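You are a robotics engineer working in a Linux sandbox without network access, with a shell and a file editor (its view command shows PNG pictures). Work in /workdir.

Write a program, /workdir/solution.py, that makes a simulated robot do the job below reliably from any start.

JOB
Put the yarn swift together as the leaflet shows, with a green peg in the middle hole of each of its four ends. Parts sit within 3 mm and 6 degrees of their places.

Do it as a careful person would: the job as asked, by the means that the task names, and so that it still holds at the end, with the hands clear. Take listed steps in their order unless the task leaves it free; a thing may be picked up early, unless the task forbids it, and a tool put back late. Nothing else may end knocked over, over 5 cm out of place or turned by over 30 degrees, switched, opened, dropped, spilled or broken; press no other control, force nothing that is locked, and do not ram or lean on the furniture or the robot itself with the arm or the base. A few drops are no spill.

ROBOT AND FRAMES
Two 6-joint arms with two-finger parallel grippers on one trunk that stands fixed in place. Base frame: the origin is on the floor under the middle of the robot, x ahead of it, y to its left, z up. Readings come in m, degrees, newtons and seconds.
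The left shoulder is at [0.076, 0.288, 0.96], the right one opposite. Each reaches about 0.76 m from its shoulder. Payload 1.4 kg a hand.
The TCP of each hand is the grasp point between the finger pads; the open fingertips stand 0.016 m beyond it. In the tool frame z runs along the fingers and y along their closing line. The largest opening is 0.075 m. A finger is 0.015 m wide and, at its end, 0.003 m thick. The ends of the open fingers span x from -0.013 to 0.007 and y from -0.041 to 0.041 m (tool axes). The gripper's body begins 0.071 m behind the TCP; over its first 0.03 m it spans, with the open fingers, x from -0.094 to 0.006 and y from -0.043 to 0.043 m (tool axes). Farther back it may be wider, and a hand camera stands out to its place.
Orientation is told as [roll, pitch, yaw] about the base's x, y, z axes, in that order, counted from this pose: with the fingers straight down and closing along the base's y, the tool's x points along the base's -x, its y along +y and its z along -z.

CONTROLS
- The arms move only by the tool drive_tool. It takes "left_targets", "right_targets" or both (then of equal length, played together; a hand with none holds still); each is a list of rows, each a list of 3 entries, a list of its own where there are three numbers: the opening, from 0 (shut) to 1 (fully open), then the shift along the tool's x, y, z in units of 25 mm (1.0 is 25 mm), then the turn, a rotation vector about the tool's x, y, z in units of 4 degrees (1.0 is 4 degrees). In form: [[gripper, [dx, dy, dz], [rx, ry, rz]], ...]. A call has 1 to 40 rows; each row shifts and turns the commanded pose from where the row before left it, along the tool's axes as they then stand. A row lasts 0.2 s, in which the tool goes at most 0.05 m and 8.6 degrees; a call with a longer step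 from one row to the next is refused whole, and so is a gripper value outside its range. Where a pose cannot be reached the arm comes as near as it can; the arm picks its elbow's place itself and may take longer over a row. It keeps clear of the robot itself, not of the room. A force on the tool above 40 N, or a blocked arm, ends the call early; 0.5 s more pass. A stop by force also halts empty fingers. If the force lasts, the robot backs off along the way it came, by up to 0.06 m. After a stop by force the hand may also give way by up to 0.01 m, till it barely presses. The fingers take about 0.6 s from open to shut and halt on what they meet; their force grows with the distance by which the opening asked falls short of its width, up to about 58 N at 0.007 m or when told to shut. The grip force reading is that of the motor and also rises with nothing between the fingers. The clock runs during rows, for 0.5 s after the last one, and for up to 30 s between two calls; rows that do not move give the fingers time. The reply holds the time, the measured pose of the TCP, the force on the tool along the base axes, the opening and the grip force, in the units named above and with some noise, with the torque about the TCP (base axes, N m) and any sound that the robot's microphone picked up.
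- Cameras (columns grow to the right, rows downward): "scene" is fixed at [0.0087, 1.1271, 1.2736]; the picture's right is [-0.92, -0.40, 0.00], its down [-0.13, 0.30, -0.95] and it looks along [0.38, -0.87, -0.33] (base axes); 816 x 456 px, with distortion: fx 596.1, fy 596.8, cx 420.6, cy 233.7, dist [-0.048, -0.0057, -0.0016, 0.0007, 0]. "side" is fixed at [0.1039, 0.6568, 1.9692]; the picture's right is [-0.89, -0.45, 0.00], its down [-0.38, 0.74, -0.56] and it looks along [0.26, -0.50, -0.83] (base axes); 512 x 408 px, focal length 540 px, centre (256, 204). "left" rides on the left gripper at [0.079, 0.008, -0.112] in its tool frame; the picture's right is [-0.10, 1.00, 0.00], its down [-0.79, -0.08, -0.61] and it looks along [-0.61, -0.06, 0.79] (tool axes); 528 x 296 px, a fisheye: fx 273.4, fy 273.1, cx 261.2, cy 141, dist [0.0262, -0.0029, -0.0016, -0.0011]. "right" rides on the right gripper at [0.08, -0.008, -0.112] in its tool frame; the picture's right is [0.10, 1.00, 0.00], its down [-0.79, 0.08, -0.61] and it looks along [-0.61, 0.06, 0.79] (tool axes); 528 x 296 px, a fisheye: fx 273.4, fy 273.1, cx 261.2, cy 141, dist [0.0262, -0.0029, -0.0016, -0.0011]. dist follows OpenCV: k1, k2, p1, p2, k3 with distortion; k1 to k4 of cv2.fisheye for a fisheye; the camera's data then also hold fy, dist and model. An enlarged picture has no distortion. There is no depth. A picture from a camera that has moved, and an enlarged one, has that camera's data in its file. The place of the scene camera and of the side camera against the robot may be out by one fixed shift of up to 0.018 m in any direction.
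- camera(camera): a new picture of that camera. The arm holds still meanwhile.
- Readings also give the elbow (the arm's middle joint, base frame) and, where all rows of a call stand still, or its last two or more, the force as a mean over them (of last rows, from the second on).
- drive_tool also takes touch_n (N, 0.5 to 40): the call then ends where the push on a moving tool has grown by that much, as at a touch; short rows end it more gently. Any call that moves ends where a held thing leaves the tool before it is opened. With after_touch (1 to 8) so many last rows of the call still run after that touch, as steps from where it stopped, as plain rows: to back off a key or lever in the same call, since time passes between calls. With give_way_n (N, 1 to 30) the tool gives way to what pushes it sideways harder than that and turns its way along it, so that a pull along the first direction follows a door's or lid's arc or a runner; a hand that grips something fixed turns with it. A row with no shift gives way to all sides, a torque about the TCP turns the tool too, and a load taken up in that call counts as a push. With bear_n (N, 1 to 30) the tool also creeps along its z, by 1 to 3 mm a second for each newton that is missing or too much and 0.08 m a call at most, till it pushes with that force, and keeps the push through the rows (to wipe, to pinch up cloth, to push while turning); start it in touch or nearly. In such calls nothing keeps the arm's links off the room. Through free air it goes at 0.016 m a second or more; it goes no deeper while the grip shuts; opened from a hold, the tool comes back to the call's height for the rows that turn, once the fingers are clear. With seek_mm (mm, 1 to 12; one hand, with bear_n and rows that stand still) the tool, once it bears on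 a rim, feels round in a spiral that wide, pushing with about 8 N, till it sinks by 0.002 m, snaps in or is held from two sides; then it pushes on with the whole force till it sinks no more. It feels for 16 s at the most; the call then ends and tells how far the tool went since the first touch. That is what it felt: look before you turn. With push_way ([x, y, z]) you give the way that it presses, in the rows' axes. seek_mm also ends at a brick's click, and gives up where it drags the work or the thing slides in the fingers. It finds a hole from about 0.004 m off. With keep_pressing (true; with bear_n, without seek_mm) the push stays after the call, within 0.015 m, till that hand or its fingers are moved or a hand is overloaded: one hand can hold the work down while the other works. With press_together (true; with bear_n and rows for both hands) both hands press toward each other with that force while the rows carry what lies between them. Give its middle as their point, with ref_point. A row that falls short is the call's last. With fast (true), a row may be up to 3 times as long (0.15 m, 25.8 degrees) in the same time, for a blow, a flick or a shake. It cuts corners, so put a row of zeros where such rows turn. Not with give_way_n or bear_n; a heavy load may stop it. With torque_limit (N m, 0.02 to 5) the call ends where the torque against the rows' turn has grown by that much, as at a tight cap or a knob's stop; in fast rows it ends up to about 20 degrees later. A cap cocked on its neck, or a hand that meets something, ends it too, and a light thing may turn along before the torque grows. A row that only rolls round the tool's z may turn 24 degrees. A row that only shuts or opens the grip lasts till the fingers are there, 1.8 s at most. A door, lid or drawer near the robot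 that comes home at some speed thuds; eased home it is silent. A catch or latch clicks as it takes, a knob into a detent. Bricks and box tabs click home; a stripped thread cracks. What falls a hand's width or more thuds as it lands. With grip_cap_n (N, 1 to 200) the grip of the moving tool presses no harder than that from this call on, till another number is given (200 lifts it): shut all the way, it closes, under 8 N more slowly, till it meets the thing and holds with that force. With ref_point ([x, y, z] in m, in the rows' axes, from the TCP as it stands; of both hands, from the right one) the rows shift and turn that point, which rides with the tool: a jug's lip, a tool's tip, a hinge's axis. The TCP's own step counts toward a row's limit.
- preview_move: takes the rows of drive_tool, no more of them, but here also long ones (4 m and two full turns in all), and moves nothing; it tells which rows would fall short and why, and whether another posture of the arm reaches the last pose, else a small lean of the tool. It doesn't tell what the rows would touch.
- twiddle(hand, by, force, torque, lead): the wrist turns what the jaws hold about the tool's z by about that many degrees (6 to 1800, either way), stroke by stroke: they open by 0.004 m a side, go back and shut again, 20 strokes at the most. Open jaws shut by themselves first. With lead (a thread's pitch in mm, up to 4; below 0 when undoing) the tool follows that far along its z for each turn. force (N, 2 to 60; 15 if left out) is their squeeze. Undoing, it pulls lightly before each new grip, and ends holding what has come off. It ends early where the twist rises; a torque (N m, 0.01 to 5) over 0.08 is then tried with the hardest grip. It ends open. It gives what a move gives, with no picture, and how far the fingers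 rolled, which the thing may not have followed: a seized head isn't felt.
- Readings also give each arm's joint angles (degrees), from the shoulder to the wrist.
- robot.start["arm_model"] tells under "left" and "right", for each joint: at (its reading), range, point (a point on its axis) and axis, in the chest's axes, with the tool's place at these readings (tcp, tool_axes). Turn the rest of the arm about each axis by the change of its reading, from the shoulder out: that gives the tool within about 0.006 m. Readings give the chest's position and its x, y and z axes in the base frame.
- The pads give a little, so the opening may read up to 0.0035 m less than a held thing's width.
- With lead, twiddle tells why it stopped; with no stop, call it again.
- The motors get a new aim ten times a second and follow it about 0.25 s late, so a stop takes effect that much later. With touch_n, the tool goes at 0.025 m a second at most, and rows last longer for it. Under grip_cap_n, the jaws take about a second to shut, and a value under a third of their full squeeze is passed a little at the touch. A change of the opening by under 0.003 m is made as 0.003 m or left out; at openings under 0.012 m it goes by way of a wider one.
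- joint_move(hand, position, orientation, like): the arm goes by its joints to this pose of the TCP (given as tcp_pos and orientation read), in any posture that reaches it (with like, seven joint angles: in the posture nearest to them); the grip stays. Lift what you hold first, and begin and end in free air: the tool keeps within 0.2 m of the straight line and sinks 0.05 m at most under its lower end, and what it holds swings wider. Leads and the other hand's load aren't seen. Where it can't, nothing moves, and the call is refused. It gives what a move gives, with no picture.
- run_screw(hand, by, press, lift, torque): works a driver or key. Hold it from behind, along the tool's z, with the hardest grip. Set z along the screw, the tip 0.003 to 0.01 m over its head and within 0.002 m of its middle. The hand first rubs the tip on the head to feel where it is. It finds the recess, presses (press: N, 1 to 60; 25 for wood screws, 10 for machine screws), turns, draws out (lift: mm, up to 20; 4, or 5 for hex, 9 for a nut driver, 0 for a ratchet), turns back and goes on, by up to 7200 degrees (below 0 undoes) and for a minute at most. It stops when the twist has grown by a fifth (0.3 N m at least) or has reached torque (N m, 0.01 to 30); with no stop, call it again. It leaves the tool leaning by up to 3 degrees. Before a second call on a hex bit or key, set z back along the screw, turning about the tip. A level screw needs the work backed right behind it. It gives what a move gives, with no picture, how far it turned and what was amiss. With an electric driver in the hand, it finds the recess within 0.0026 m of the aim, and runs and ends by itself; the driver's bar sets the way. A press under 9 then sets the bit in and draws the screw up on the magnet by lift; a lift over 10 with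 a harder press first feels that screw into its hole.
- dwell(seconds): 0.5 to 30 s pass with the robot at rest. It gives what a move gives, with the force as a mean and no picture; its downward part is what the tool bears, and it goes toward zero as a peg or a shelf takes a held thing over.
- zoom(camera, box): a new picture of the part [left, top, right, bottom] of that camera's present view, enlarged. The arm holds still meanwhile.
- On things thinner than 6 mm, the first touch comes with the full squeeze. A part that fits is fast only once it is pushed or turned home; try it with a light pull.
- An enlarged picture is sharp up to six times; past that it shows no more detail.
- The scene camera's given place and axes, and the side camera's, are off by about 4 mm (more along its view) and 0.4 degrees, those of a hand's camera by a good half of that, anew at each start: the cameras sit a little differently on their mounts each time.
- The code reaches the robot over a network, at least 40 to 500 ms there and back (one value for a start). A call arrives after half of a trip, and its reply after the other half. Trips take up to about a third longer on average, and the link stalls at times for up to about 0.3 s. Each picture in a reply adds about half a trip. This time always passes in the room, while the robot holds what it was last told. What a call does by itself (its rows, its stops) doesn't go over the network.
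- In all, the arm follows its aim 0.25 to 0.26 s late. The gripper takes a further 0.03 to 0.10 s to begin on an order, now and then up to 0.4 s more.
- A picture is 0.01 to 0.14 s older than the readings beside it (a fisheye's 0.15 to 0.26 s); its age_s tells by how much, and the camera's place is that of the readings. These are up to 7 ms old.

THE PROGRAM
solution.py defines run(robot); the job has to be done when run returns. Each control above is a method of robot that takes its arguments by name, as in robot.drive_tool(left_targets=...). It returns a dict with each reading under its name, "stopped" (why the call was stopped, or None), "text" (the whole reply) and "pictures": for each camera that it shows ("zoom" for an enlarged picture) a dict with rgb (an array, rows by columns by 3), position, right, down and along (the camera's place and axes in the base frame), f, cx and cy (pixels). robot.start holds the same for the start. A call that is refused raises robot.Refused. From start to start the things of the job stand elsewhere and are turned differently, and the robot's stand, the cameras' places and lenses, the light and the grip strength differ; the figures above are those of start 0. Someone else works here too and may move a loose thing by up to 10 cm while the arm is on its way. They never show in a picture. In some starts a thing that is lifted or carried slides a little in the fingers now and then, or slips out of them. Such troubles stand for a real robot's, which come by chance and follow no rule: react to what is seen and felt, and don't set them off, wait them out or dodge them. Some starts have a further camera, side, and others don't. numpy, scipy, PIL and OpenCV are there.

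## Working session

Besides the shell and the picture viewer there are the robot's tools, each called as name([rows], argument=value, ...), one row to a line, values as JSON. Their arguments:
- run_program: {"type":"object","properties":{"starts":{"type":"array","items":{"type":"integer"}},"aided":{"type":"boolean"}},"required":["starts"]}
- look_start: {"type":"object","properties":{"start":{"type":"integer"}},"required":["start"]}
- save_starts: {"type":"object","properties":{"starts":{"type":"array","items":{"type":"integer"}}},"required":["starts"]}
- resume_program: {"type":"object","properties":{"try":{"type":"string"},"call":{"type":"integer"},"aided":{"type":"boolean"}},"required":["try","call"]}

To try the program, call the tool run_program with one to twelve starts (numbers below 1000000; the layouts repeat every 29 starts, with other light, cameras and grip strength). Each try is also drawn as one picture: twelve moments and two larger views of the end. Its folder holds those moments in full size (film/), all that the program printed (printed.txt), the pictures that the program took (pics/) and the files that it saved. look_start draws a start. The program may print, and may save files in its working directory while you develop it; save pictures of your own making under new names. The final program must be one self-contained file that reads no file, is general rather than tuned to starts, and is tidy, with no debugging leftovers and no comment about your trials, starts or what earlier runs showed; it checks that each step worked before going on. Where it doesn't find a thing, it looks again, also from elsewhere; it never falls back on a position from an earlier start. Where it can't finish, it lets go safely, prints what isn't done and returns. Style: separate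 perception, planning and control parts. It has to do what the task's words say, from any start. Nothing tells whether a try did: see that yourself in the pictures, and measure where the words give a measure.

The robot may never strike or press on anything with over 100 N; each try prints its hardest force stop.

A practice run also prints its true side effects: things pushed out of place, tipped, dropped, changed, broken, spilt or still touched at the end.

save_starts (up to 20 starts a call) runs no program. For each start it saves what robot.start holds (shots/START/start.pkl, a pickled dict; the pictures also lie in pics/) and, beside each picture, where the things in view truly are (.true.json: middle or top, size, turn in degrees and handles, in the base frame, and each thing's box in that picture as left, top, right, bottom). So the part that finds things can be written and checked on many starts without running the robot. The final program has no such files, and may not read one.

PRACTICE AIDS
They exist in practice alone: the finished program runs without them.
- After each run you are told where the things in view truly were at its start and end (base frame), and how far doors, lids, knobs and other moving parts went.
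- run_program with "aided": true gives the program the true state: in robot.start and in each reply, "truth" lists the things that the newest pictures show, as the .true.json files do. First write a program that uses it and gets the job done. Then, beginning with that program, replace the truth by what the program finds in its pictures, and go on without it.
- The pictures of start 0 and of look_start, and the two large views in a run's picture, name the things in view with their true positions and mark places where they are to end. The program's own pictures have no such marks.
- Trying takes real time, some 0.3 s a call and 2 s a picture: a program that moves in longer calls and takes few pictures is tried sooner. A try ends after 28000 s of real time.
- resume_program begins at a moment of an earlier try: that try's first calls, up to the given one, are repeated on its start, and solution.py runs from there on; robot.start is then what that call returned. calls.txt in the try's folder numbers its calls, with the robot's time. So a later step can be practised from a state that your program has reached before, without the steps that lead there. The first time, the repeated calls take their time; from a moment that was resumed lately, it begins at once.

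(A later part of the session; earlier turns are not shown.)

```bash
cd /workdir && grep -n "" runs/036_start34/trace.txt | sed -n '/TAKE fourth peg/,$p' | cut -d: -f2- | cut -c1-170 | head -150
```

```text
TAKE fourth peg #313 t=440.3 right tilt 10 x0 spins 345 30 cost 0 at [0.391 -0.435 0.764]
     jaw 40 -> 39.5
  #316 r p199 p499 W[-0 -4] grasp[0.0 1.1 104.0][0.4 -0.3 0.2]
     nudge err[0.5 0.4 0.8] lag[0.5 0.3 -0.1] F[-0 0 1] w39.5
  #318 r p199 p496 W[-0 -3] grasp[0.5 0.0 62.8][0.6 -0.2 -0.1]
     nudge err[-0.1 -0.0 0.3] lag[-0.0 -0.3 -1.0] F[-1 -1 1] w39.5
  #320 r p194 p492 W[0 -3] grasp[0.5 -0.7 0.4][-0.2 0.0 0.0]
     jaw 0 -> 14.5
  #323 r p497 W[-1 -3] h13.0 m[133.2 -326.2] l0.9 t0.0 above13.7
   > steady
     jaw 40 -> 40.3
  #326 l p399 ft76 lo99 up99 W[2 -2] spin2.2
     nudge err[1.1 0.3 2.6] lag[-0.1 1.0 1.3] F[4 -4 1] w40.3
  #328 l p399 lo99 W[2 -3] spin2.4
     nudge err[0.7 0.4 1.6] lag[0.7 0.3 0.8] F[1 -0 1] w40.3
  #330 l p399 lo99 W[1 -4] spin2.4
     jaw 0 -> 14.5
   !! 332 right hand out of reach, approached as far as the arm can: row 18 (row 18: the arm would meet the other arm; short by 0.026 m and 4.0 degrees)
   !! 333 right hand out of reach, approached as far as the arm can: row 1 (row 1: the arm would meet the other arm; short by 0.015 m and 2.0 degrees)
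  #334 r p484 ft99 lo99 up99 ba70 W[2 -2] h132.3 m[-30.5 -53.2] l0.3 t0.0 above132.9 spin1.1
   > plug_in
  #335 r p484 ft99 lo99 up99 ba61 W[2 -3] h131.8 m[-30.4 -53.2] l0.3 t0.0 above132.7
   !! 336 right hand out of reach, approached as far as the arm can: row 3 (row 3: the arm would meet the other arm; short by 0.009 m and 1.0 degrees)
     nudge err[6.4 -60.1 84.3] lag[-0.6 -0.8 0.9] F[-2 -2 0] w14.5
  #337 r p484 ft99 lo99 up99 ba60 W[1 -2] h129.4 m[-30.5 -52.4] l0.2 t0.0 above130.1
   !! 338 right hand out of reach, approached as far as the arm can: row 2 (row 2: the arm would meet the other arm; short by 0.006 m and 1.0 degrees)
     nudge err[7.0 -60.2 84.8] lag[-7.7 24.0 -50.0] F[0 -0 -0] w14.5
  #339 r p484 ft99 lo99 up99 ba58 W[2 -2] h128.9 m[-30.8 -52.6] l0.3 t0.0 above129.9
   !! 340 right hand out of reach, approached as far as the arm can: row 1 (row 1: the arm would meet the other arm; short by 0.004 m and 1.0 degrees)
     nudge err[6.8 -60.4 84.9] lag[-15.4 24.0 -50.0] F[1 0 -0] w14.5
  #341 r p484 ft99 lo99 up99 ba72 W[1 -2] h128.9 m[-30.7 -52.6] l0.3 t0.0 above129.7
     nudge err[0.3 -59.8 83.0] lag[-22.9 24.0 -50.0] F[1 1 0] w14.5
  #343 r p485 ft99 lo99 up99 W[2 -2] h127.3 m[-35.9 -48.4] l0.2 t0.0 above128.0
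     nudge err[-0.3 -58.3 83.5] lag[-24.0 24.0 -50.0] F[1 0 -0] w14.5
  #345 r p487 ft99 lo99 up99 W[2 -2] h127.2 m[-35.3 -46.7] l0.1 t0.0 above128.1
     nudge err[-0.6 -58.5 83.8] lag[-24.0 24.0 -50.0] F[1 0 -0] w14.5
  #347 r p488 ft99 lo99 up99 W[1 -2] h127.5 m[-35.2 -46.8] l0.4 t0.0 above128.3
     nudge err[-0.1 -59.2 83.7] lag[-24.0 24.0 -50.0] F[-0 -0 0] w14.5
  #349 r p484 ft99 lo99 up99 ba68 W[1 -2] h127.9 m[-34.9 -46.7] l0.4 t0.0 above128.7
     nudge err[-0.4 -58.5 83.9] lag[-24.0 24.0 -50.0] F[1 -0 -0] w14.5
  #351 r p487 ft99 lo99 up99 W[2 -2] h128.1 m[-35.0 -47.3] l0.7 t0.0 above128.9
     nudge err[-1.3 -58.3 82.4] lag[-24.0 24.0 -50.0] F[0 0 -0] w14.5
  #353 r p488 ft99 lo99 up99 ba55 W[2 -3] h127.0 m[-35.3 -45.4] l0.1 t0.0 above127.5
     nudge err[-1.2 -58.6 81.9] lag[-23.9 24.0 -50.0] F[-0 -1 -0] w14.5
  #355 r p486 ft99 lo99 up99 W[2 -3] h125.9 m[-35.4 -47.6] l0.4 t0.0 above126.5
     nudge err[-1.0 -59.2 81.0] lag[-23.8 24.0 -50.0] F[0 -0 0] w14.5
  #357 r p485 ft98 lo99 up99 W[3 -3] h124.6 m[-36.0 -47.3] l0.1 t0.0 above125.3
     nudge err[-1.3 -59.5 81.2] lag[-23.9 24.0 -50.0] F[1 -1 -0] w14.5
  #359 r p486 ft99 lo99 up99 W[3 -4] h124.5 m[-36.1 -47.5] l0.1 t0.0 above125.2
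     nudge err[-0.7 -59.0 82.8] lag[-23.6 24.0 -50.0] F[1 1 -1] w14.5
  #361 r p487 ft99 lo99 up99 W[3 -4] h126.0 m[-35.3 -47.9] l0.5 t0.0 above126.9
     nudge err[-0.1 -58.4 83.9] lag[-23.8 24.0 -50.0] F[1 0 1] w14.5
  #363 r p486 ft99 lo99 up99 W[2 -2] h127.4 m[-34.1 -49.5] l0.7 t0.0 above128.1
     nudge err[-0.5 -59.6 82.6] lag[-24.0 24.0 -50.0] F[-1 -0 -0] w14.5
  #365 r p487 ft99 lo99 up99 ba62 W[2 -3] h126.6 m[-35.5 -47.5] l0.3 t0.0 above127.3
     nudge err[-1.0 -59.8 82.9] lag[-24.0 24.0 -50.0] F[-0 -2 0] w14.5
  #367 r p485 ft99 lo99 up99 W[2 -3] h126.7 m[-36.0 -48.2] l0.4 t0.0 above127.3
     nudge err[-1.1 -60.2 81.8] lag[-24.0 24.0 -50.0] F[-1 -0 -0] w14.5
  #369 r p484 ft99 lo99 up99 W[2 -3] h125.7 m[-37.4 -48.1] l0.4 t0.0 above126.5
     nudge err[0.2 -58.6 83.3] lag[-23.7 24.0 -50.0] F[-0 -1 1] w14.5
  #371 r p488 ft98 lo99 up99 W[2 -3] h127.0 m[-33.7 -47.1] l0.8 t0.0 above127.6
     nudge err[-0.8 -58.6 81.7] lag[-24.0 24.0 -50.0] F[-0 0 -0] w14.5
  #373 r p486 ft99 lo99 up99 ba55 W[2 -3] h125.7 m[-35.2 -48.6] l0.2 t0.0 above126.4
     nudge err[-0.8 -58.9 82.1] lag[-24.0 24.0 -50.0] F[-0 0 1] w14.5
  #375 r p485 ft99 lo99 up99 W[2 -2] h125.7 m[-35.8 -48.1] l0.2 t0.0 above126.5
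     nudge err[0.0 -58.5 83.1] lag[-24.0 24.0 -50.0] F[0 -0 1] w14.5
  #377 r p487 ft99 lo99 up99 ba62 W[2 -2] h126.7 m[-34.7 -47.3] l0.4 t0.0 above127.7 spin-1.2
     nudge err[0.1 -58.4 83.2] lag[-24.0 24.0 -50.0] F[0 -0 -0] w14.5
  #379 r p488 ft99 lo99 up99 W[3 -3] h127.1 m[-34.2 -47.1] l0.5 t0.0 above128.0
     nudge err[0.5 -58.2 83.9] lag[-24.0 24.0 -50.0] F[-3 -0 -2] w14.5
  #381 r p487 ft99 lo99 up99 ba95 W[2 -4] h127.6 m[-32.7 -47.7] l0.7 t0.0 above128.6
     nudge err[0.5 -58.1 83.6] lag[-24.0 24.0 -50.0] F[1 -0 -0] w14.5
  #383 r p487 ft99 lo99 up99 W[3 -4] h127.6 m[-34.2 -47.5] l0.6 t0.0 above128.4
     nudge err[-1.2 -59.9 82.6] lag[-24.0 24.0 -50.0] F[-0 -0 -0] w14.5
  #385 r p485 ft99 lo99 up99 W[3 -4] h126.5 m[-36.2 -48.8] l0.3 t0.0 above127.3
     nudge err[-1.2 -59.1 83.3] lag[-23.8 24.0 -50.0] F[-1 -1 -0] w14.5
  #387 r p487 ft99 lo99 up99 W[2 -3] h127.1 m[-35.7 -48.6] l0.3 t0.0 above127.9
     nudge err[0.8 -59.9 85.3] lag[-23.7 24.0 -50.0] F[2 2 1] w14.5
  #389 r p486 ft99 lo99 up99 W[2 -2] h128.9 m[-34.4 -49.6] l0.6 t0.0 above129.6
     nudge err[-0.1 -59.9 81.9] lag[-24.0 24.0 -50.0] F[-1 -1 -0] w14.5
  #391 r p484 ft99 lo99 up99 W[2 -2] h126.2 m[-36.1 -49.1] l0.3 t0.0 above127.0
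     nudge err[0.4 -58.8 83.6] lag[-24.0 24.0 -50.0] F[1 2 1] w14.5
  #393 r p486 ft99 lo99 up99 ba62 W[2 -2] h127.2 m[-34.8 -47.6] l0.3 t0.0 above128.2 spin-1.3
     nudge err[-0.4 -58.4 83.4] lag[-24.0 24.0 -50.0] F[1 -0 0] w14.5
  #395 r p487 ft99 lo99 up99 W[2 -2] h127.4 m[-34.8 -46.8] l0.6 t0.0 above128.3
     nudge err[-0.8 -59.8 82.3] lag[-24.0 24.0 -50.0] F[-0 -0 -0] w14.5
  #397 r p485 ft99 lo99 up99 ba92 W[2 -3] h126.4 m[-36.0 -47.6] l0.2 t0.0 above127.2
     nudge err[-0.8 -59.5 83.9] lag[-24.0 24.0 -50.0] F[0 0 -0] w14.5
  #399 r p486 ft99 lo99 up99 W[3 -4] h127.4 m[-35.3 -47.9] l0.7 t0.0 above128.1
     nudge err[-2.3 -59.6 82.9] lag[-24.0 24.0 -50.0] F[-2 -0 -1] w14.5
  #401 r p487 ft99 lo99 up99 W[3 -3] h126.8 m[-36.9 -48.0] l0.3 t0.0 above127.6
     nudge err[-1.1 -60.3 82.0] lag[-22.6 24.0 -50.0] F[-1 0 -1] w14.5
  #403 r p484 ft99 lo99 up99 W[3 -3] h125.5 m[-36.6 -48.2] l0.1 t0.0 above126.3
     nudge err[-0.3 -59.5 83.0] lag[-22.4 24.0 -50.0] F[0 0 0] w14.5
  #405 r p487 ft99 lo99 up99 ba57 W[3 -3] h126.2 m[-34.9 -48.5] l0.7 t0.0 above127.1
     nudge err[-0.4 -59.3 82.5] lag[-23.0 24.0 -50.0] F[-1 -1 -0] w14.5
  #407 r p486 ft99 lo99 up99 W[2 -2] h126.2 m[-35.7 -49.2] l0.3 t0.0 above126.9
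     nudge err[-0.3 -59.1 83.5] lag[-23.3 24.0 -50.0] F[0 -0 0] w14.5
  #409 r p487 ft99 lo99 up99 W[2 -2] h126.9 m[-35.1 -48.3] l0.4 t0.0 above127.7
     nudge err[-0.7 -58.5 83.7] lag[-24.0 24.0 -50.0] F[0 -0 -1] w14.5
  #411 r p488 ft99 lo99 up99 ba55 W[2 -2] h127.5 m[-34.9 -47.3] l0.5 t0.0 above128.2
     nudge err[-1.3 -59.0 81.4] lag[-24.0 24.0 -50.0] F[-1 -0 -1] w14.5
  #413 r p487 ft99 lo99 up99 ba58 W[2 -2] h125.5 m[-35.9 -47.3] l0.4 t0.0 above126.3
     nudge err[-0.7 -58.2 83.7] lag[-23.7 24.0 -50.0] F[2 -0 1] w14.5
  #415 r p488 ft99 lo99 up99 W[3 -3] h127.0 m[-34.8 -46.4] l0.5 t0.0 above127.7
     nudge err[-1.7 -59.0 81.4] lag[-24.0 24.0 -50.0] F[0 -1 -1] w14.5
  #417 r p488 ft99 lo99 up99 W[3 -3] h125.3 m[-36.2 -47.4] l0.2 t0.0 above126.0
     nudge err[-0.4 -59.1 81.2] lag[-23.1 24.0 -50.0] F[0 -0 0] w14.5
  #419 r p485 ft99 lo99 up99 ba67 W[3 -3] h124.6 m[-35.0 -47.5] l0.4 t0.0 above125.3
     nudge err[-0.6 -58.8 81.3] lag[-23.6 24.0 -50.0] F[-1 -1 0] w14.5
  #421 r p480 ft99 lo99 up99 W[3 -3] h124.7 m[-35.0 -47.5] l0.4 t0.0 above125.2
     nudge err[-0.7 -58.9 81.4] lag[-23.9 24.0 -50.0] F[1 0 0] w14.5
  #423 r p485 ft99 lo99 up99 W[3 -3] h124.6 m[-35.0 -47.6] l0.3 t0.0 above125.3
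     nudge err[-0.8 -59.0 81.4] lag[-24.0 24.0 -50.0] F[-1 -0 -0] w14.5
  #425 r p484 ft99 lo99 up99 ba56 W[2 -2] h124.6 m[-35.2 -48.8] l0.4 t0.0 above125.4
     nudge err[-1.3 -58.5 80.2] lag[-24.0 24.0 -50.0] F[-1 -1 -1] w14.5
  #427 r p486 ft99 lo99 up99 W[2 -2] h123.3 m[-35.7 -47.2] l0.1 t0.0 above124.0
     nudge err[0.2 -58.9 81.9] lag[-23.7 24.0 -50.0] F[1 0 0] w14.5
  #429 r p485 ft99 lo99 up99 W[2 -2] h124.8 m[-34.4 -47.4] l0.4 t0.0 above125.6
     nudge err[0.3 -58.6 82.1] lag[-24.0 24.0 -50.0] F[0 1 -0] w14.5
  #431 r p486 ft99 lo99 up99 ba64 W[3 -3] h125.4 m[-34.2 -47.5] l0.5 t0.0 above126.3
     nudge err[-1.5 -60.2 81.4] lag[-24.0 24.0 -50.0] F[-2 -1 -1] w14.5
  #433 r p480 ft99 lo99 up99 W[3 -3] h125.1 m[-36.5 -48.4] l0.4 t0.0 above125.7
     nudge err[-1.1 -58.1 83.3] lag[-23.6 24.0 -50.0] F[2 1 0] w14.5
  #435 r p486 ft99 lo99 up99 W[2 -2] h126.4 m[-34.7 -47.7] l0.8 t0.0 above127.2
     nudge err[-1.3 -59.4 81.7] lag[-23.6 24.0 -50.0] F[-1 -0 -0] w14.5
  #437 r p486 ft99 lo99 up99 ba61 W[2 -2] h125.6 m[-36.2 -47.8] l0.1 t0.0 above126.4
     nudge err[-0.3 -58.6 83.3] lag[-23.5 24.0 -50.0] F[3 1 1] w14.5
  #439 r p484 ft99 lo99 up99 W[3 -1] h126.7 m[-35.1 -47.8] l0.5 t0.0 above127.4
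     nudge err[-1.1 -59.7 81.6] lag[-24.0 24.0 -50.0] F[0 -0 0] w14.5
  #441 r p485 ft99 lo99 up99 W[2 -3] h125.5 m[-35.4 -47.7] l0.1 t0.0 above126.2
     nudge err[-0.2 -59.0 83.0] lag[-23.9 24.0 -50.0] F[1 -0 0] w14.5
  #443 r p486 ft99 lo99 up99 W[2 -3] h126.6 m[-34.5 -48.0] l0.6 t0.0 above127.3
     nudge err[-0.8 -60.3 81.9] lag[-24.0 24.0 -50.0] F[-0 0 0] w14.5
  #445 r p484 ft99 lo99 up99 W[3 -4] h126.1 m[-36.0 -48.3] l0.3 t0.0 above126.7
     nudge err[-1.9 -60.0 81.0] lag[-24.0 24.0 -50.0] F[-1 0 0] w14.5
  #447 r p483 ft99 lo99 up99 W[3 -4] h125.0 m[-37.3 -48.2] l0.3 t0.0 above125.7
     nudge err[1.6 -59.0 83.6] lag[-23.4 24.0 -50.0] F[0 0 1] w14.5
  #449 r p486 ft99 lo99 up99 W[3 -3] h127.0 m[-32.6 -49.4] l0.8 t0.0 above127.6
     nudge err[-0.3 -59.5 81.9] lag[-24.0 24.0 -50.0] F[-1 -1 -0] w14.5
  #451 r p484 ft99 lo99 up99 W[2 -2] h125.9 m[-35.4 -49.7] l0.3 t0.0 above126.6
     nudge err[-0.0 -58.8 83.2] lag[-24.0 24.0 -50.0] F[1 -0 0] w14.5
  #453 r p487 ft99 lo99 up99 ba59 W[2 -2] h126.8 m[-35.0 -48.1] l0.4 t0.0 above127.6
     nudge err[-0.3 -59.0 82.8] lag[-24.0 24.0 -50.0] F[0 -0 -0] w14.5
  #455 r p487 ft99 lo99 up99 W[2 -2] h126.6 m[-34.8 -48.3] l0.4 t0.0 above127.1
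     nudge err[-0.4 -59.8 81.8] lag[-24.0 24.0 -50.0] F[-1 0 0] w14.5
  #457 r p488 ft99 lo99 up99 W[2 -3] h125.7 m[-35.8 -48.1] l0.2 t0.0 above126.4
     nudge err[-0.3 -59.0 83.0] lag[-24.0 24.0 -50.0] F[1 -0 1] w14.5
  #459 r p486 ft99 lo99 up99 W[3 -3] h126.6 m[-35.4 -47.5] l0.3 t0.0 above127.3
     nudge err[-0.3 -59.6 83.7] lag[-24.0 24.0 -50.0] F[-0 -0 1] w14.5
```

View /workdir/runs/036_start34/film.png

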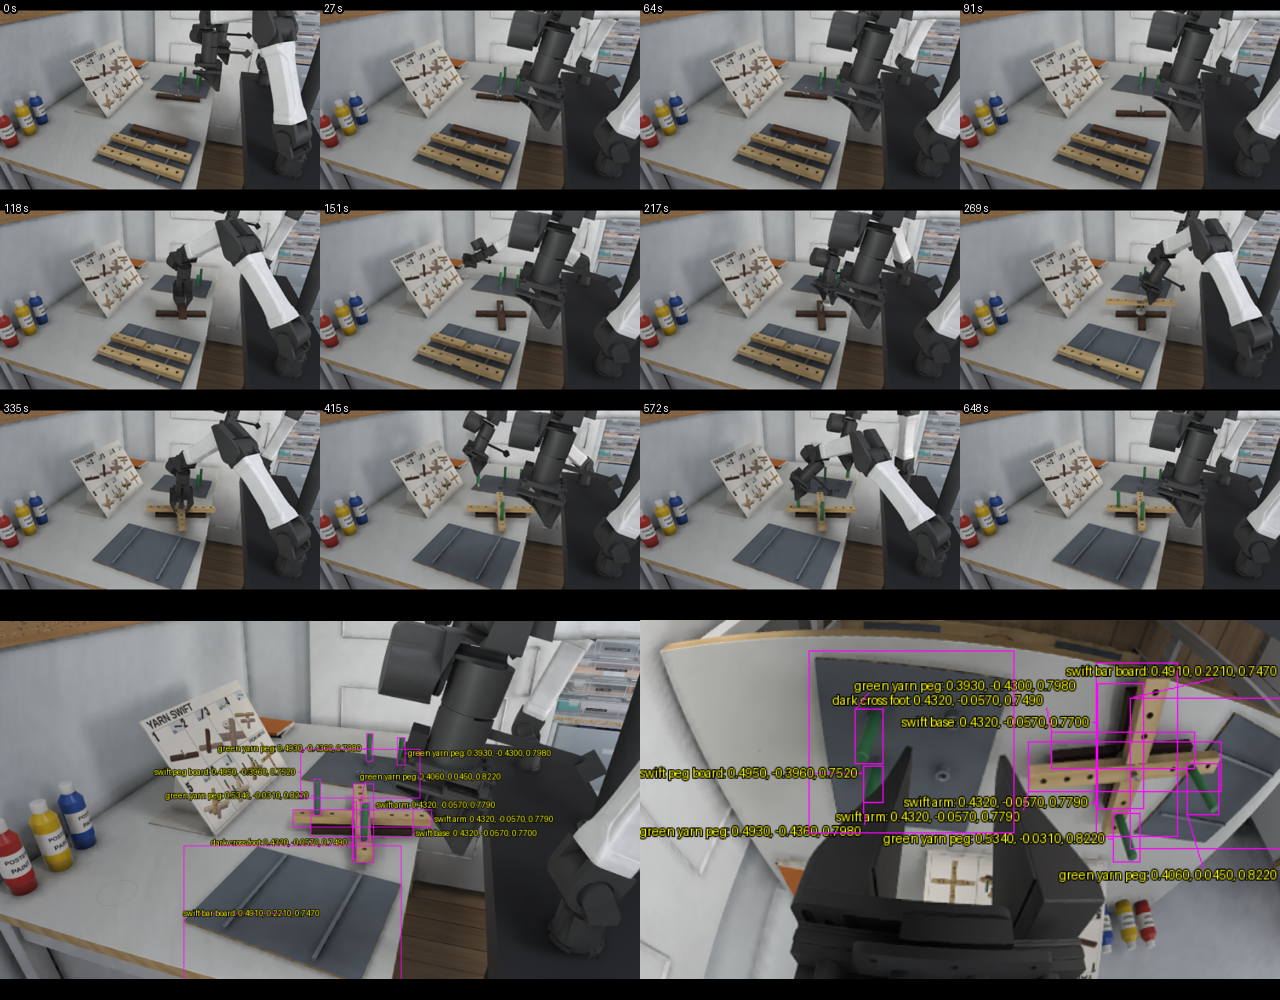

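```bash
cd /workdir && for s in 14 17 40 42 16; do echo "=== $s"; grep -n -E "meet|steady|stopped|sound|heard" runs/036_start$s/trace.txt | cut -c1-190 | head -8; done
```

```text
=== 14
279:   > steady
287:   !! 293 right hand out of reach, approached as far as the arm can: row 16 (row 16: the arm would meet the other arm; short by 0.029 m and 4.0 degrees)
288:   !! 294 right hand out of reach, approached as far as the arm can: row 1 (row 1: the arm would meet the other arm; short by 0.014 m and 2.0 degrees)
292:   !! 297 right hand out of reach, approached as far as the arm can: row 2 (row 2: the arm would meet the other arm; short by 0.003 m and 0.0 degrees)
295:   !! 299 right hand out of reach, approached as far as the arm can: row 2 (row 2: the arm would meet the other arm; short by 0.006 m and 1.0 degrees)
457:   !! 459 heard: thud
=== 17
293:   > steady
301:   !! 307 right hand out of reach, approached as far as the arm can: row 18 (row 18: the arm would meet the other arm; short by 0.003 m and 0.0 degrees)
302:   !! 308 right hand out of reach, approached as far as the arm can: row 1 (row 1: the arm would meet the other arm; short by 0.019 m and 2.0 degrees)
306:   !! 311 right hand out of reach, approached as far as the arm can: row 3 (row 3: the arm would meet the other arm; short by 0.008 m and 1.0 degrees)
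309:   !! 313 right hand out of reach, approached as far as the arm can: row 1 (row 1: the arm would meet the other arm; short by 0.006 m and 1.0 degrees)
=== 40
331:   > steady
371:   > steady
412:   > steady
456:   > steady
498:   > steady
543:   > steady
587:   > steady
635:   > steady
=== 42
239:   > steady
291:   > steady
334:   > steady
377:   > steady
421:   > steady
465:   > steady
508:   > steady
551:   > steady
=== 16
85:   !! 87 left hand out of reach, approached as far as the arm can: row 1 (row 1: the arm would meet the robot's body; short by 0.004 m and 0.0 degrees)
289:   > steady
332:   > steady
```

```bash
cd /workdir && sed -n '/TAKE second peg/,$p' runs/036_start14/trace.txt | cut -c1-150 | head -90
```

```text
TAKE second peg #274 t=406.4 right tilt 20 x0 spins 15 45 cost 0 at [0.411 -0.240 0.764]
     jaw 40 -> 39.5
  #277 r p196 p294 W[3 -2] grasp[3.0 0.8 103.7][1.2 0.2 0.2]
     nudge err[-0.2 -0.2 0.8] lag[-0.0 -0.1 -0.4] F[1 -1 0] w39.5
  #279 r p199 p297 W[3 -1] grasp[-1.2 -1.4 63.5][0.2 -0.3 -0.1]
     nudge err[-0.4 0.9 -0.7] lag[0.4 0.2 -1.2] F[-1 -0 0] w39.5
  #281 r p199 p299 W[2 -1] grasp[-0.4 0.5 -0.5][-0.2 0.5 0.0]
     jaw 0 -> 14.5
  #284 r p298 W[3 -2] h13.1 m[4.0 -306.1] l0.6 t0.0 above13.1
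   > steady
     jaw 40 -> 39.7
  #287 l p499 ft69 up96 lo99 W[2 0]
     nudge err[-1.1 -0.8 1.4] lag[-1.8 -0.9 1.2] F[1 -1 1] w39.7
  #289 l p499 lo95 W[2 -0]
     nudge err[0.7 -0.2 0.5] lag[0.2 -0.1 0.6] F[-0 0 0] w39.7
  #291 l p499 lo99 W[1 -0]
     jaw 0 -> 14.5
   !! 293 right hand out of reach, approached as far as the arm can: row 16 (row 16: the arm would meet the other arm; short by 0.029 m and 4.0 degree
   !! 294 right hand out of reach, approached as far as the arm can: row 1 (row 1: the arm would meet the other arm; short by 0.014 m and 2.0 degrees)
  #295 r p279 ft90 up99 ba77 lo93 W[1 -1] h154.7 m[-42.8 -78.7] l0.4 t0.0 above154.2
   > plug_in
  #296 r p279 ft99 up99 ba93 lo99 W[1 -1] h152.4 m[-43.7 -77.2] l0.3 t0.0 above153.6
   !! 297 right hand out of reach, approached as far as the arm can: row 2 (row 2: the arm would meet the other arm; short by 0.003 m and 0.0 degrees)
     nudge err[16.1 -87.1 102.7] lag[0.3 -0.6 1.7] F[0 -0 0] w14.5
  #298 r p282 ft92 up99 ba89 lo99 W[1 -1] h152.1 m[-43.1 -77.1] l0.4 t0.0 above153.1
   !! 299 right hand out of reach, approached as far as the arm can: row 2 (row 2: the arm would meet the other arm; short by 0.006 m and 1.0 degrees)
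     nudge err[15.2 -87.3 100.2] lag[-14.4 24.0 -50.0] F[0 0 1] w14.5
  #300 r p280 ft97 up99 ba94 lo99 W[1 -1] h149.5 m[-44.2 -77.3] l0.3 t0.0 above150.4
     nudge err[7.9 -84.8 103.0] lag[-24.0 24.0 -50.0] F[1 1 1] w14.5
  #302 r p285 ft92 up99 ba92 lo99 W[0 -1] h151.9 m[-48.0 -71.8] l0.8 t0.0 above153.0
     nudge err[7.9 -85.4 103.0] lag[-24.0 24.0 -50.0] F[-1 -1 -0] w14.5
  #304 r p284 ft97 up98 ba91 lo99 W[1 -1] h152.3 m[-48.6 -70.7] l0.7 t0.0 above153.3
     nudge err[7.7 -84.9 102.9] lag[-24.0 24.0 -50.0] F[0 2 0] w14.5
  #306 r p282 ft97 up99 ba87 lo99 W[1 -2] h152.5 m[-47.6 -69.7] l0.8 t0.0 above153.4
     nudge err[6.3 -85.8 101.0] lag[-24.0 24.0 -50.0] F[-1 -0 0] w14.5
  #308 r p284 ft98 up99 ba91 lo99 W[2 -2] h150.6 m[-49.3 -70.3] l0.1 t0.0 above151.6
     nudge err[7.4 -84.0 103.5] lag[-24.0 24.0 -50.0] F[2 1 0] w14.5
  #310 r p278 ft94 up97 ba89 lo99 W[1 -1] h153.0 m[-46.9 -71.9] l0.8 t0.0 above153.9
     nudge err[7.5 -85.3 100.5] lag[-24.0 24.0 -50.0] F[0 0 -2] w14.5
  #312 r p285 ft95 up97 ba93 lo99 W[0 -1] h150.2 m[-48.6 -71.5] l0.5 t0.0 above151.3
     nudge err[8.4 -85.3 102.6] lag[-24.0 24.0 -50.0] F[-1 -0 -0] w14.5
  #314 r p279 ft99 up98 ba92 lo99 W[1 -1] h151.9 m[-47.5 -71.5] l0.6 t0.0 above152.8
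     nudge err[8.3 -84.8 103.8] lag[-24.0 24.0 -50.0] F[-0 -1 -1] w14.5
  #316 r p282 ft89 up98 ba92 lo99 W[1 -1] h153.3 m[-47.3 -70.4] l0.6 t0.0 above154.2
     nudge err[6.7 -85.7 100.2] lag[-24.0 24.0 -50.0] F[0 -0 -1] w14.5
  #318 r p285 ft98 up99 ba89 lo99 W[1 -2] h150.3 m[-49.2 -71.0] l0.2 t0.0 above151.2
     nudge err[8.0 -84.5 102.2] lag[-24.0 24.0 -50.0] F[1 1 1] w14.5
  #320 r p281 ft92 up97 ba88 lo99 W[1 -2] h151.3 m[-46.9 -71.5] l0.7 t0.0 above152.2
     nudge err[7.2 -85.5 99.9] lag[-24.0 24.0 -50.0] F[-1 0 -0] w14.5
  #322 r p285 ft97 up97 ba89 lo99 W[1 -2] h149.6 m[-48.0 -71.5] l0.6 t0.0 above150.5
     nudge err[7.4 -85.8 100.6] lag[-24.0 24.0 -50.0] F[-3 -2 -2] w14.5
  #324 r p288 ft99 up97 ba92 lo99 W[1 -2] h149.8 m[-48.8 -70.9] l0.3 t0.0 above150.8
     nudge err[7.7 -85.2 101.9] lag[-24.0 24.0 -50.0] F[-0 -0 -1] w14.5
  #326 r p285 ft97 up99 ba88 lo99 W[2 -2] h150.8 m[-47.9 -71.2] l0.6 t0.0 above151.8
     nudge err[6.9 -84.6 100.8] lag[-24.0 24.0 -50.0] F[0 -0 -0] w14.5
  #328 r p281 ft97 up99 ba92 lo99 W[2 -2] h150.4 m[-47.4 -71.5] l0.6 t0.0 above151.1
     nudge err[7.1 -84.9 100.9] lag[-24.0 24.0 -50.0] F[-0 0 -0] w14.5
  #330 r p282 ft99 up99 ba89 lo99 W[2 -2] h150.2 m[-47.5 -71.2] l0.7 t0.0 above151.1
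     nudge err[6.7 -85.1 101.2] lag[-24.0 24.0 -50.0] F[-1 -0 -0] w14.5
  #332 r p278 ft99 up97 ba89 lo99 W[2 -2] h150.4 m[-48.4 -70.8] l0.3 t0.0 above151.4
     nudge err[7.1 -85.1 102.1] lag[-24.0 24.0 -50.0] F[-0 1 -0] w14.5
  #334 r p285 ft95 up99 ba92 lo99 W[2 -2] h151.6 m[-48.0 -71.6] l0.4 t0.0 above152.4
     nudge err[7.2 -85.1 102.0] lag[-24.0 24.0 -50.0] F[-0 1 -1] w14.5
  #336 r p285 ft97 up99 ba87 lo99 W[2 -2] h151.7 m[-48.0 -71.6] l0.4 t0.0 above152.5
     nudge err[7.3 -84.3 101.7] lag[-24.0 24.0 -50.0] F[1 1 1] w14.5
  #338 r p282 ft97 up99 ba93 lo99 W[2 -2] h151.8 m[-47.2 -71.1] l0.7 t0.0 above152.6
     nudge err[6.2 -84.5 100.8] lag[-24.0 24.0 -50.0] F[-1 -0 -0] w14.5
  #340 r p283 ft98 up99 ba89 lo99 W[1 -1] h150.4 m[-48.7 -71.1] l0.2 t0.0 above151.3
     nudge err[8.1 -83.9 102.5] lag[-24.0 24.0 -50.0] F[1 -0 1] w14.5
  #342 r p282 ft92 up99 ba89 lo99 W[1 -1] h152.0 m[-46.7 -70.7] l0.4 t0.0 above152.8
     nudge err[8.1 -84.0 102.5] lag[-24.0 24.0 -50.0] F[-0 -1 -0] w14.5
  #344 r p281 ft97 up98 ba89 lo99 W[2 -1] h152.3 m[-47.0 -70.0] l0.7 t0.0 above153.2
     nudge err[6.6 -85.1 99.1] lag[-24.0 24.0 -50.0] F[-0 0 -1] w14.5
  #346 r p286 ft98 up97 ba88 lo99 W[2 -2] h149.1 m[-48.2 -69.8] l0.3 t0.0 above149.9
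     nudge err[6.9 -84.1 102.6] lag[-24.0 24.0 -50.0] F[1 1 0] w14.5
  #348 r p281 ft97 up97 ba90 lo99 W[1 -1] h151.7 m[-47.1 -71.4] l0.8 t0.0 above152.6
     nudge err[6.9 -84.4 100.5] lag[-24.0 24.0 -50.0] F[-0 -1 -0] w14.5
  #350 r p286 ft97 up99 ba92 lo99 W[1 -1] h150.4 m[-48.1 -70.9] l0.4 t0.0 above151.4
     nudge err[6.6 -84.8 99.5] lag[-24.0 24.0 -50.0] F[0 -1 0] w14.5
  #352 r p287 ft98 up95 ba94 lo99 W[1 -1] h148.7 m[-48.8 -70.7] l0.3 t0.0 above149.7
     nudge err[7.6 -83.6 103.1] lag[-24.0 24.0 -50.0] F[4 3 1] w14.5
  #354 r p279 ft97 up98 ba75 lo99 W[1 0] h152.1 m[-47.9 -70.4] l0.7 t0.0 above152.9
     nudge err[6.6 -84.5 100.5] lag[-24.0 24.0 -50.0] F[-1 -1 0] w14.5
  #356 r p289 ft97 up99 ba89 lo99 W[1 -1] h150.4 m[-47.3 -69.3] l0.3 t0.0 above151.2
     nudge err[7.6 -83.6 102.0] lag[-24.0 24.0 -50.0] F[1 1 0] w14.5
  #358 r p283 ft97 up97 ba92 lo99 W[1 -1] h151.3 m[-47.2 -70.2] l0.5 t0.0 above152.2
     nudge err[7.2 -85.0 98.9] lag[-24.0 24.0 -50.0] F[0 1 -0] w14.5
  #360 r p285 ft99 up97 ba92 lo99 W[2 -2] h148.6 m[-48.6 -70.3] l0.3 t0.0 above149.5
     nudge err[7.4 -84.2 102.5] lag[-24.0 24.0 -50.0] F[1 1 0] w14.5
  #362 r p282 ft99 up97 ba94 lo99 W[2 -2] h151.5 m[-47.7 -70.1] l0.6 t0.0 above152.5
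```

```bash
cd /workdir && sed -n '331,371p' runs/036_start40/trace.txt | cut -c1-150; echo; sed -n '236,310p' runs/036_start42/trace.txt | cut -c1-150
```

```text
   > steady
     jaw 40 -> 40.5
  #339 l p299 p399 lo99 up98 ba84 ft69 W[-1 1]
     nudge err[17.5 5.3 -2.1] lag[-0.6 -1.0 -0.0] F[1 -0 -1] w40.5
  #342 l p296 lo99 up99 W[-1 0]
     nudge err[8.2 19.2 -0.1] lag[-18.6 -6.5 0.7] F[-1 -1 -1] w40.5
  #344 l p297 up98 W[-1 0]
   !! 345 left hand out of reach, approached as far as the arm can: row 5 (row 5: joint 4, 6 at its end (1 is at the shoulder); short by 0.009 m and 1
     nudge err[6.3 19.7 -2.4] lag[-24.0 -23.8 -1.1] F[1 -1 -0] w40.5
  #346 l p298 up98 W[-2 -1]
     nudge err[5.0 20.2 -2.9] lag[-24.0 -24.0 -3.7] F[-0 1 -1] w40.5
  #348 l p299 up98 W[-1 -1]
     nudge err[-0.5 21.9 -3.9] lag[-24.0 -24.0 -4.7] F[0 -0 -2] w40.5
  #350 l p297 up99 W[-1 -1]
     nudge err[-2.5 21.7 3.2] lag[-24.0 -24.0 -4.2] F[0 0 0] w40.5
  #352 l p297 up99 W[-1 -1]
     nudge err[-1.6 19.3 -2.4] lag[-24.0 -24.0 -9.3] F[4 -3 -0] w40.5
  #354 l p297 up99 W[-1 -1]
     nudge err[-2.9 21.2 -3.6] lag[-22.9 -24.0 -7.3] F[1 -1 0] w40.5
  #356 l p298 up99 ft84 W[0 -1]
     nudge err[1.6 19.5 3.7] lag[-22.3 -24.0 -5.4] F[-4 1 -0] w40.5
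  #358 l p299 up99 W[0 1]
     nudge err[0.4 20.0 -0.9] lag[-24.0 -24.0 -10.3] F[0 -0 0] w40.5
  #360 l p298 up98 W[0 0]
     nudge err[-0.3 18.3 -4.5] lag[-24.0 -24.0 -10.0] F[1 -1 0] w40.5
  #362 l p299 up98 W[-1 -1]
     nudge err[-1.6 20.6 2.5] lag[-24.0 -24.0 -6.5] F[3 -2 1] w40.5
  #364 l p299 up99 W[-0 -1]
     nudge err[0.8 19.5 -0.1] lag[-23.2 -24.0 -9.7] F[0 -0 0] w40.5
  #366 l p299 up99 W[0 -0]
     nudge err[-0.7 20.1 0.8] lag[-24.0 -24.0 -10.4] F[-2 0 -1] w40.5
  #368 l p294 up99 W[-0 -0]
     nudge err[-0.6 19.1 0.0] lag[-24.0 -24.0 -11.9] F[-0 1 -0] w40.5
  #370 l p298 up99 W[-0 -0]
     nudge err[-1.6 19.5 -4.5] lag[-24.0 -24.0 -12.7] F[1 -1 1] w40.5
SAID Trying again: the hand did not get to the second peg.
   > recover
     jaw 40 -> 40.5
   !! 374 left hand out of reach, approached as far as the arm can: row 14 (row 14: joint 4 at its end (1 is at the shoulder); short by 0.014 m and 3.
   !! 375 left hand out of reach, approached as far as the arm can: row 19 (row 19: joint 4 at its end (1 is at the shoulder); short by 0.003 m and 1.
   > steady

  #237 r p164 W[-1 -4] grasp[2.2 0.5 0.6][0.6 -1.1 0.1]
     jaw 0 -> 14.4
  #240 r p196 p299 W[-1 -3] h12.7 m[-142.8 -353.8] l0.8 t0.0 above12.8
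   > steady
     jaw 40 -> 39.5
  #243 l ba91 p399 p499 ft99 lo99 up96 W[1 -4]
     nudge err[0.3 0.2 0.8] lag[-0.2 -0.5 1.8] F[-0 1 0] w39.5
  #245 l p399 ft99 lo99 up99 W[2 -4]
     nudge err[-0.7 -0.1 2.1] lag[0.6 -0.7 1.1] F[1 -0 -1] w39.5
  #247 l p397 ft99 W[2 -4]
     nudge err[1.5 -1.1 -1.7] lag[2.4 -0.9 -1.2] F[-1 0 -0] w39.5
  #249 l p395 ft99 W[2 -4]
     nudge err[1.4 0.3 0.7] lag[1.9 0.3 0.5] F[0 -2 1] w39.5
  #251 l p389 ft99 W[3 -4]
     jaw 0 -> 14.4
  #254 r p195 lo99 W[1 -3] h119.4 m[0.4 -3.7] l0.3 t0.0 above119.6
   > plug_in
  #255 r p199 W[0 -3] h119.4 m[0.3 -3.7] l0.7 t0.0 above119.6
  #256 r p198 lo99 W[1 -3] h119.3 m[0.4 -3.5] l0.8 t0.0 above119.5
     nudge err[0.6 0.7 1.5] lag[0.0 0.1 -0.5] F[-0 0 -1] w14.4
  #258 r p199 lo99 W[1 -3] h44.3 m[1.1 0.2] l0.2 t0.0 above44.4
     nudge err[-0.1 -0.1 -0.3] lag[-0.6 -0.5 -1.0] F[1 -0 -0] w14.4
  #260 r p199 lo99 W[1 -3] h23.7 m[0.1 0.1] l0.5 t0.0 above23.8
     nudge err[-1.2 0.0 -1.5] lag[-0.7 -0.4 -0.7] F[2 0 0] w14.4
  #262 r p199 lo99 W[1 -3] h17.4 m[-1.7 1.9] l0.4 t0.0 above17.6
     nudge err[-0.3 -0.2 -0.9] lag[0.6 -0.3 0.6] F[1 1 -0] w14.4
  #264 r p199 lo99 W[2 -4] h18.2 m[-0.2 0.3] l0.2 t0.0 above18.3
     nudge err[-0.6 -0.2 -0.6] lag[0.8 0.1 1.4] F[0 1 1] w14.4
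  #266 r p199 lo99 W[2 -4] h15.4 m[-0.4 -0.2] l0.3 t0.0 above15.5
     nudge err[-0.6 0.2 0.7] lag[1.3 0.3 1.7] F[-2 -1 -0] w14.4
  #268 r p199 lo99 W[0 -3] h15.5 m[-0.1 -0.3] l0.1 t0.0 above15.6
     nudge err[-0.2 -0.1 -0.2] lag[1.8 0.3 0.6] F[-0 -1 -0] w14.4
  #270 r p199 lo99 W[0 -3] h14.9 m[-0.2 -0.3] l0.1 t0.0 above15.0
     nudge err[-0.0 0.7 -0.9] lag[1.9 0.6 0.0] F[-1 -1 0] w14.4
  #272 r p199 lo98 W[0 -3] h11.3 m[0.1 0.0] l0.4 t0.0 above11.3
     nudge err[0.5 -0.2 0.3] lag[1.8 -0.1 0.8] F[2 1 0] w14.4
  #274 r p199 lo99 W[1 -3] h8.5 m[0.0 0.0] l0.2 t0.0 above8.8
     nudge err[-0.1 0.4 -0.9] lag[0.9 0.1 0.2] F[4 3 -1] w14.4
  #276 r p199 lo99 W[1 -3] h4.6 m[0.1 0.1] l0.3 t0.0 above4.9
     nudge err[-0.9 0.0 -2.0] lag[0.8 0.1 1.0] F[1 1 1] w14.4
  #278 r p199 lo99 W[0 -3] h0.2 m[-0.4 -0.1] l0.2 t0.0 above0.3
   > let_go
     jaw 40 -> 39.5
     jaw 40 -> 39.5
  #284 r p199 lo99 W[0 -3] h0.5 m[-0.6 -0.0] l0.1 t0.0
STEP second peg #284 seat [0.448 -0.095 0.788] yaw 90 errors [-0.3 -0.2 0.5 3.6 1.0 -1.0][20 -2 -0] [-0.0 0.3 -0.0 -0.7 -0.4 1.8][2 -2 1]
TAKE second peg #284 t=387.0 right tilt 20 x0 spins 0 300 cost 0 at [0.510 -0.350 0.764]
     jaw 40 -> 39.5
  #287 r p295 W[-1 -4] grasp[0.2 1.1 104.0][0.7 -0.1 -0.1]
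     nudge err[-0.9 1.8 0.6] lag[-1.3 0.0 0.1] F[-0 0 0] w39.5
  #289 r p296 W[-1 -3] grasp[-1.0 -0.4 63.1][0.0 -0.2 0.1]
     nudge err[-0.3 -0.4 -0.3] lag[-0.5 -1.6 -0.8] F[1 -0 0] w39.5
  #291 r p299 W[-1 -3] grasp[-0.2 -0.7 0.1][-0.2 0.2 0.1]
     jaw 0 -> 14.6
  #294 r p298 W[-1 -3] h12.5 m[58.1 -255.5] l0.8 t0.0 above12.5
   > steady
     jaw 40 -> 39.5
  #297 l ba92 p199 p399 p497 ft73 lo98 up96 W[1 -3]
     nudge err[-0.6 -0.2 1.1] lag[0.2 -2.0 1.1] F[-1 1 -1] w39.5
  #299 l p499 up99 W[1 -2]
   !! 300 left hand out of reach, approached as far as the arm can: row 5 (row 5: joint 6 at its end (1 is at the shoulder); short by 0.013 m and 1.0 
     nudge err[-0.8 0.0 42.8] lag[1.2 -2.0 -0.2] F[-0 -1 1] w39.5
  #301 l p483 up99 W[1 -2]
   !! 302 left hand out of reach, approached as far as the arm can: row 4 (row 4: joint 6 at its end (1 is at the shoulder); short by 0.011 m and 1.0 
     nudge err[-0.4 1.5 21.3] lag[2.3 -2.4 -43.2] F[0 0 -1] w39.5
  #303 l p478 up99 W[1 -2]
   !! 304 left hand out of reach, approached as far as the arm can: row 2 (row 2: joint 6 at its end (1 is at the shoulder); short by 0.006 m and 1.0 
     nudge err[0.4 1.6 20.8] lag[3.5 -4.1 -50.0] F[-1 1 0] w39.5
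  #305 l p477 up99 W[1 -2]
     nudge err[0.8 1.8 20.8] lag[3.8 -6.2 -50.0] F[-1 -0 0] w39.5
  #307 l p462 up99 W[1 -2]
     nudge err[1.4 2.1 20.6] lag[3.4 -8.2 -50.0] F[-2 -0 0] w39.5
  #309 l up99 W[0 -2]
     nudge err[2.7 0.9 21.1] lag[2.7 -11.0 -50.0] F[1 -0 0] w39.5
  #311 l p458 up99 W[1 -3]
```

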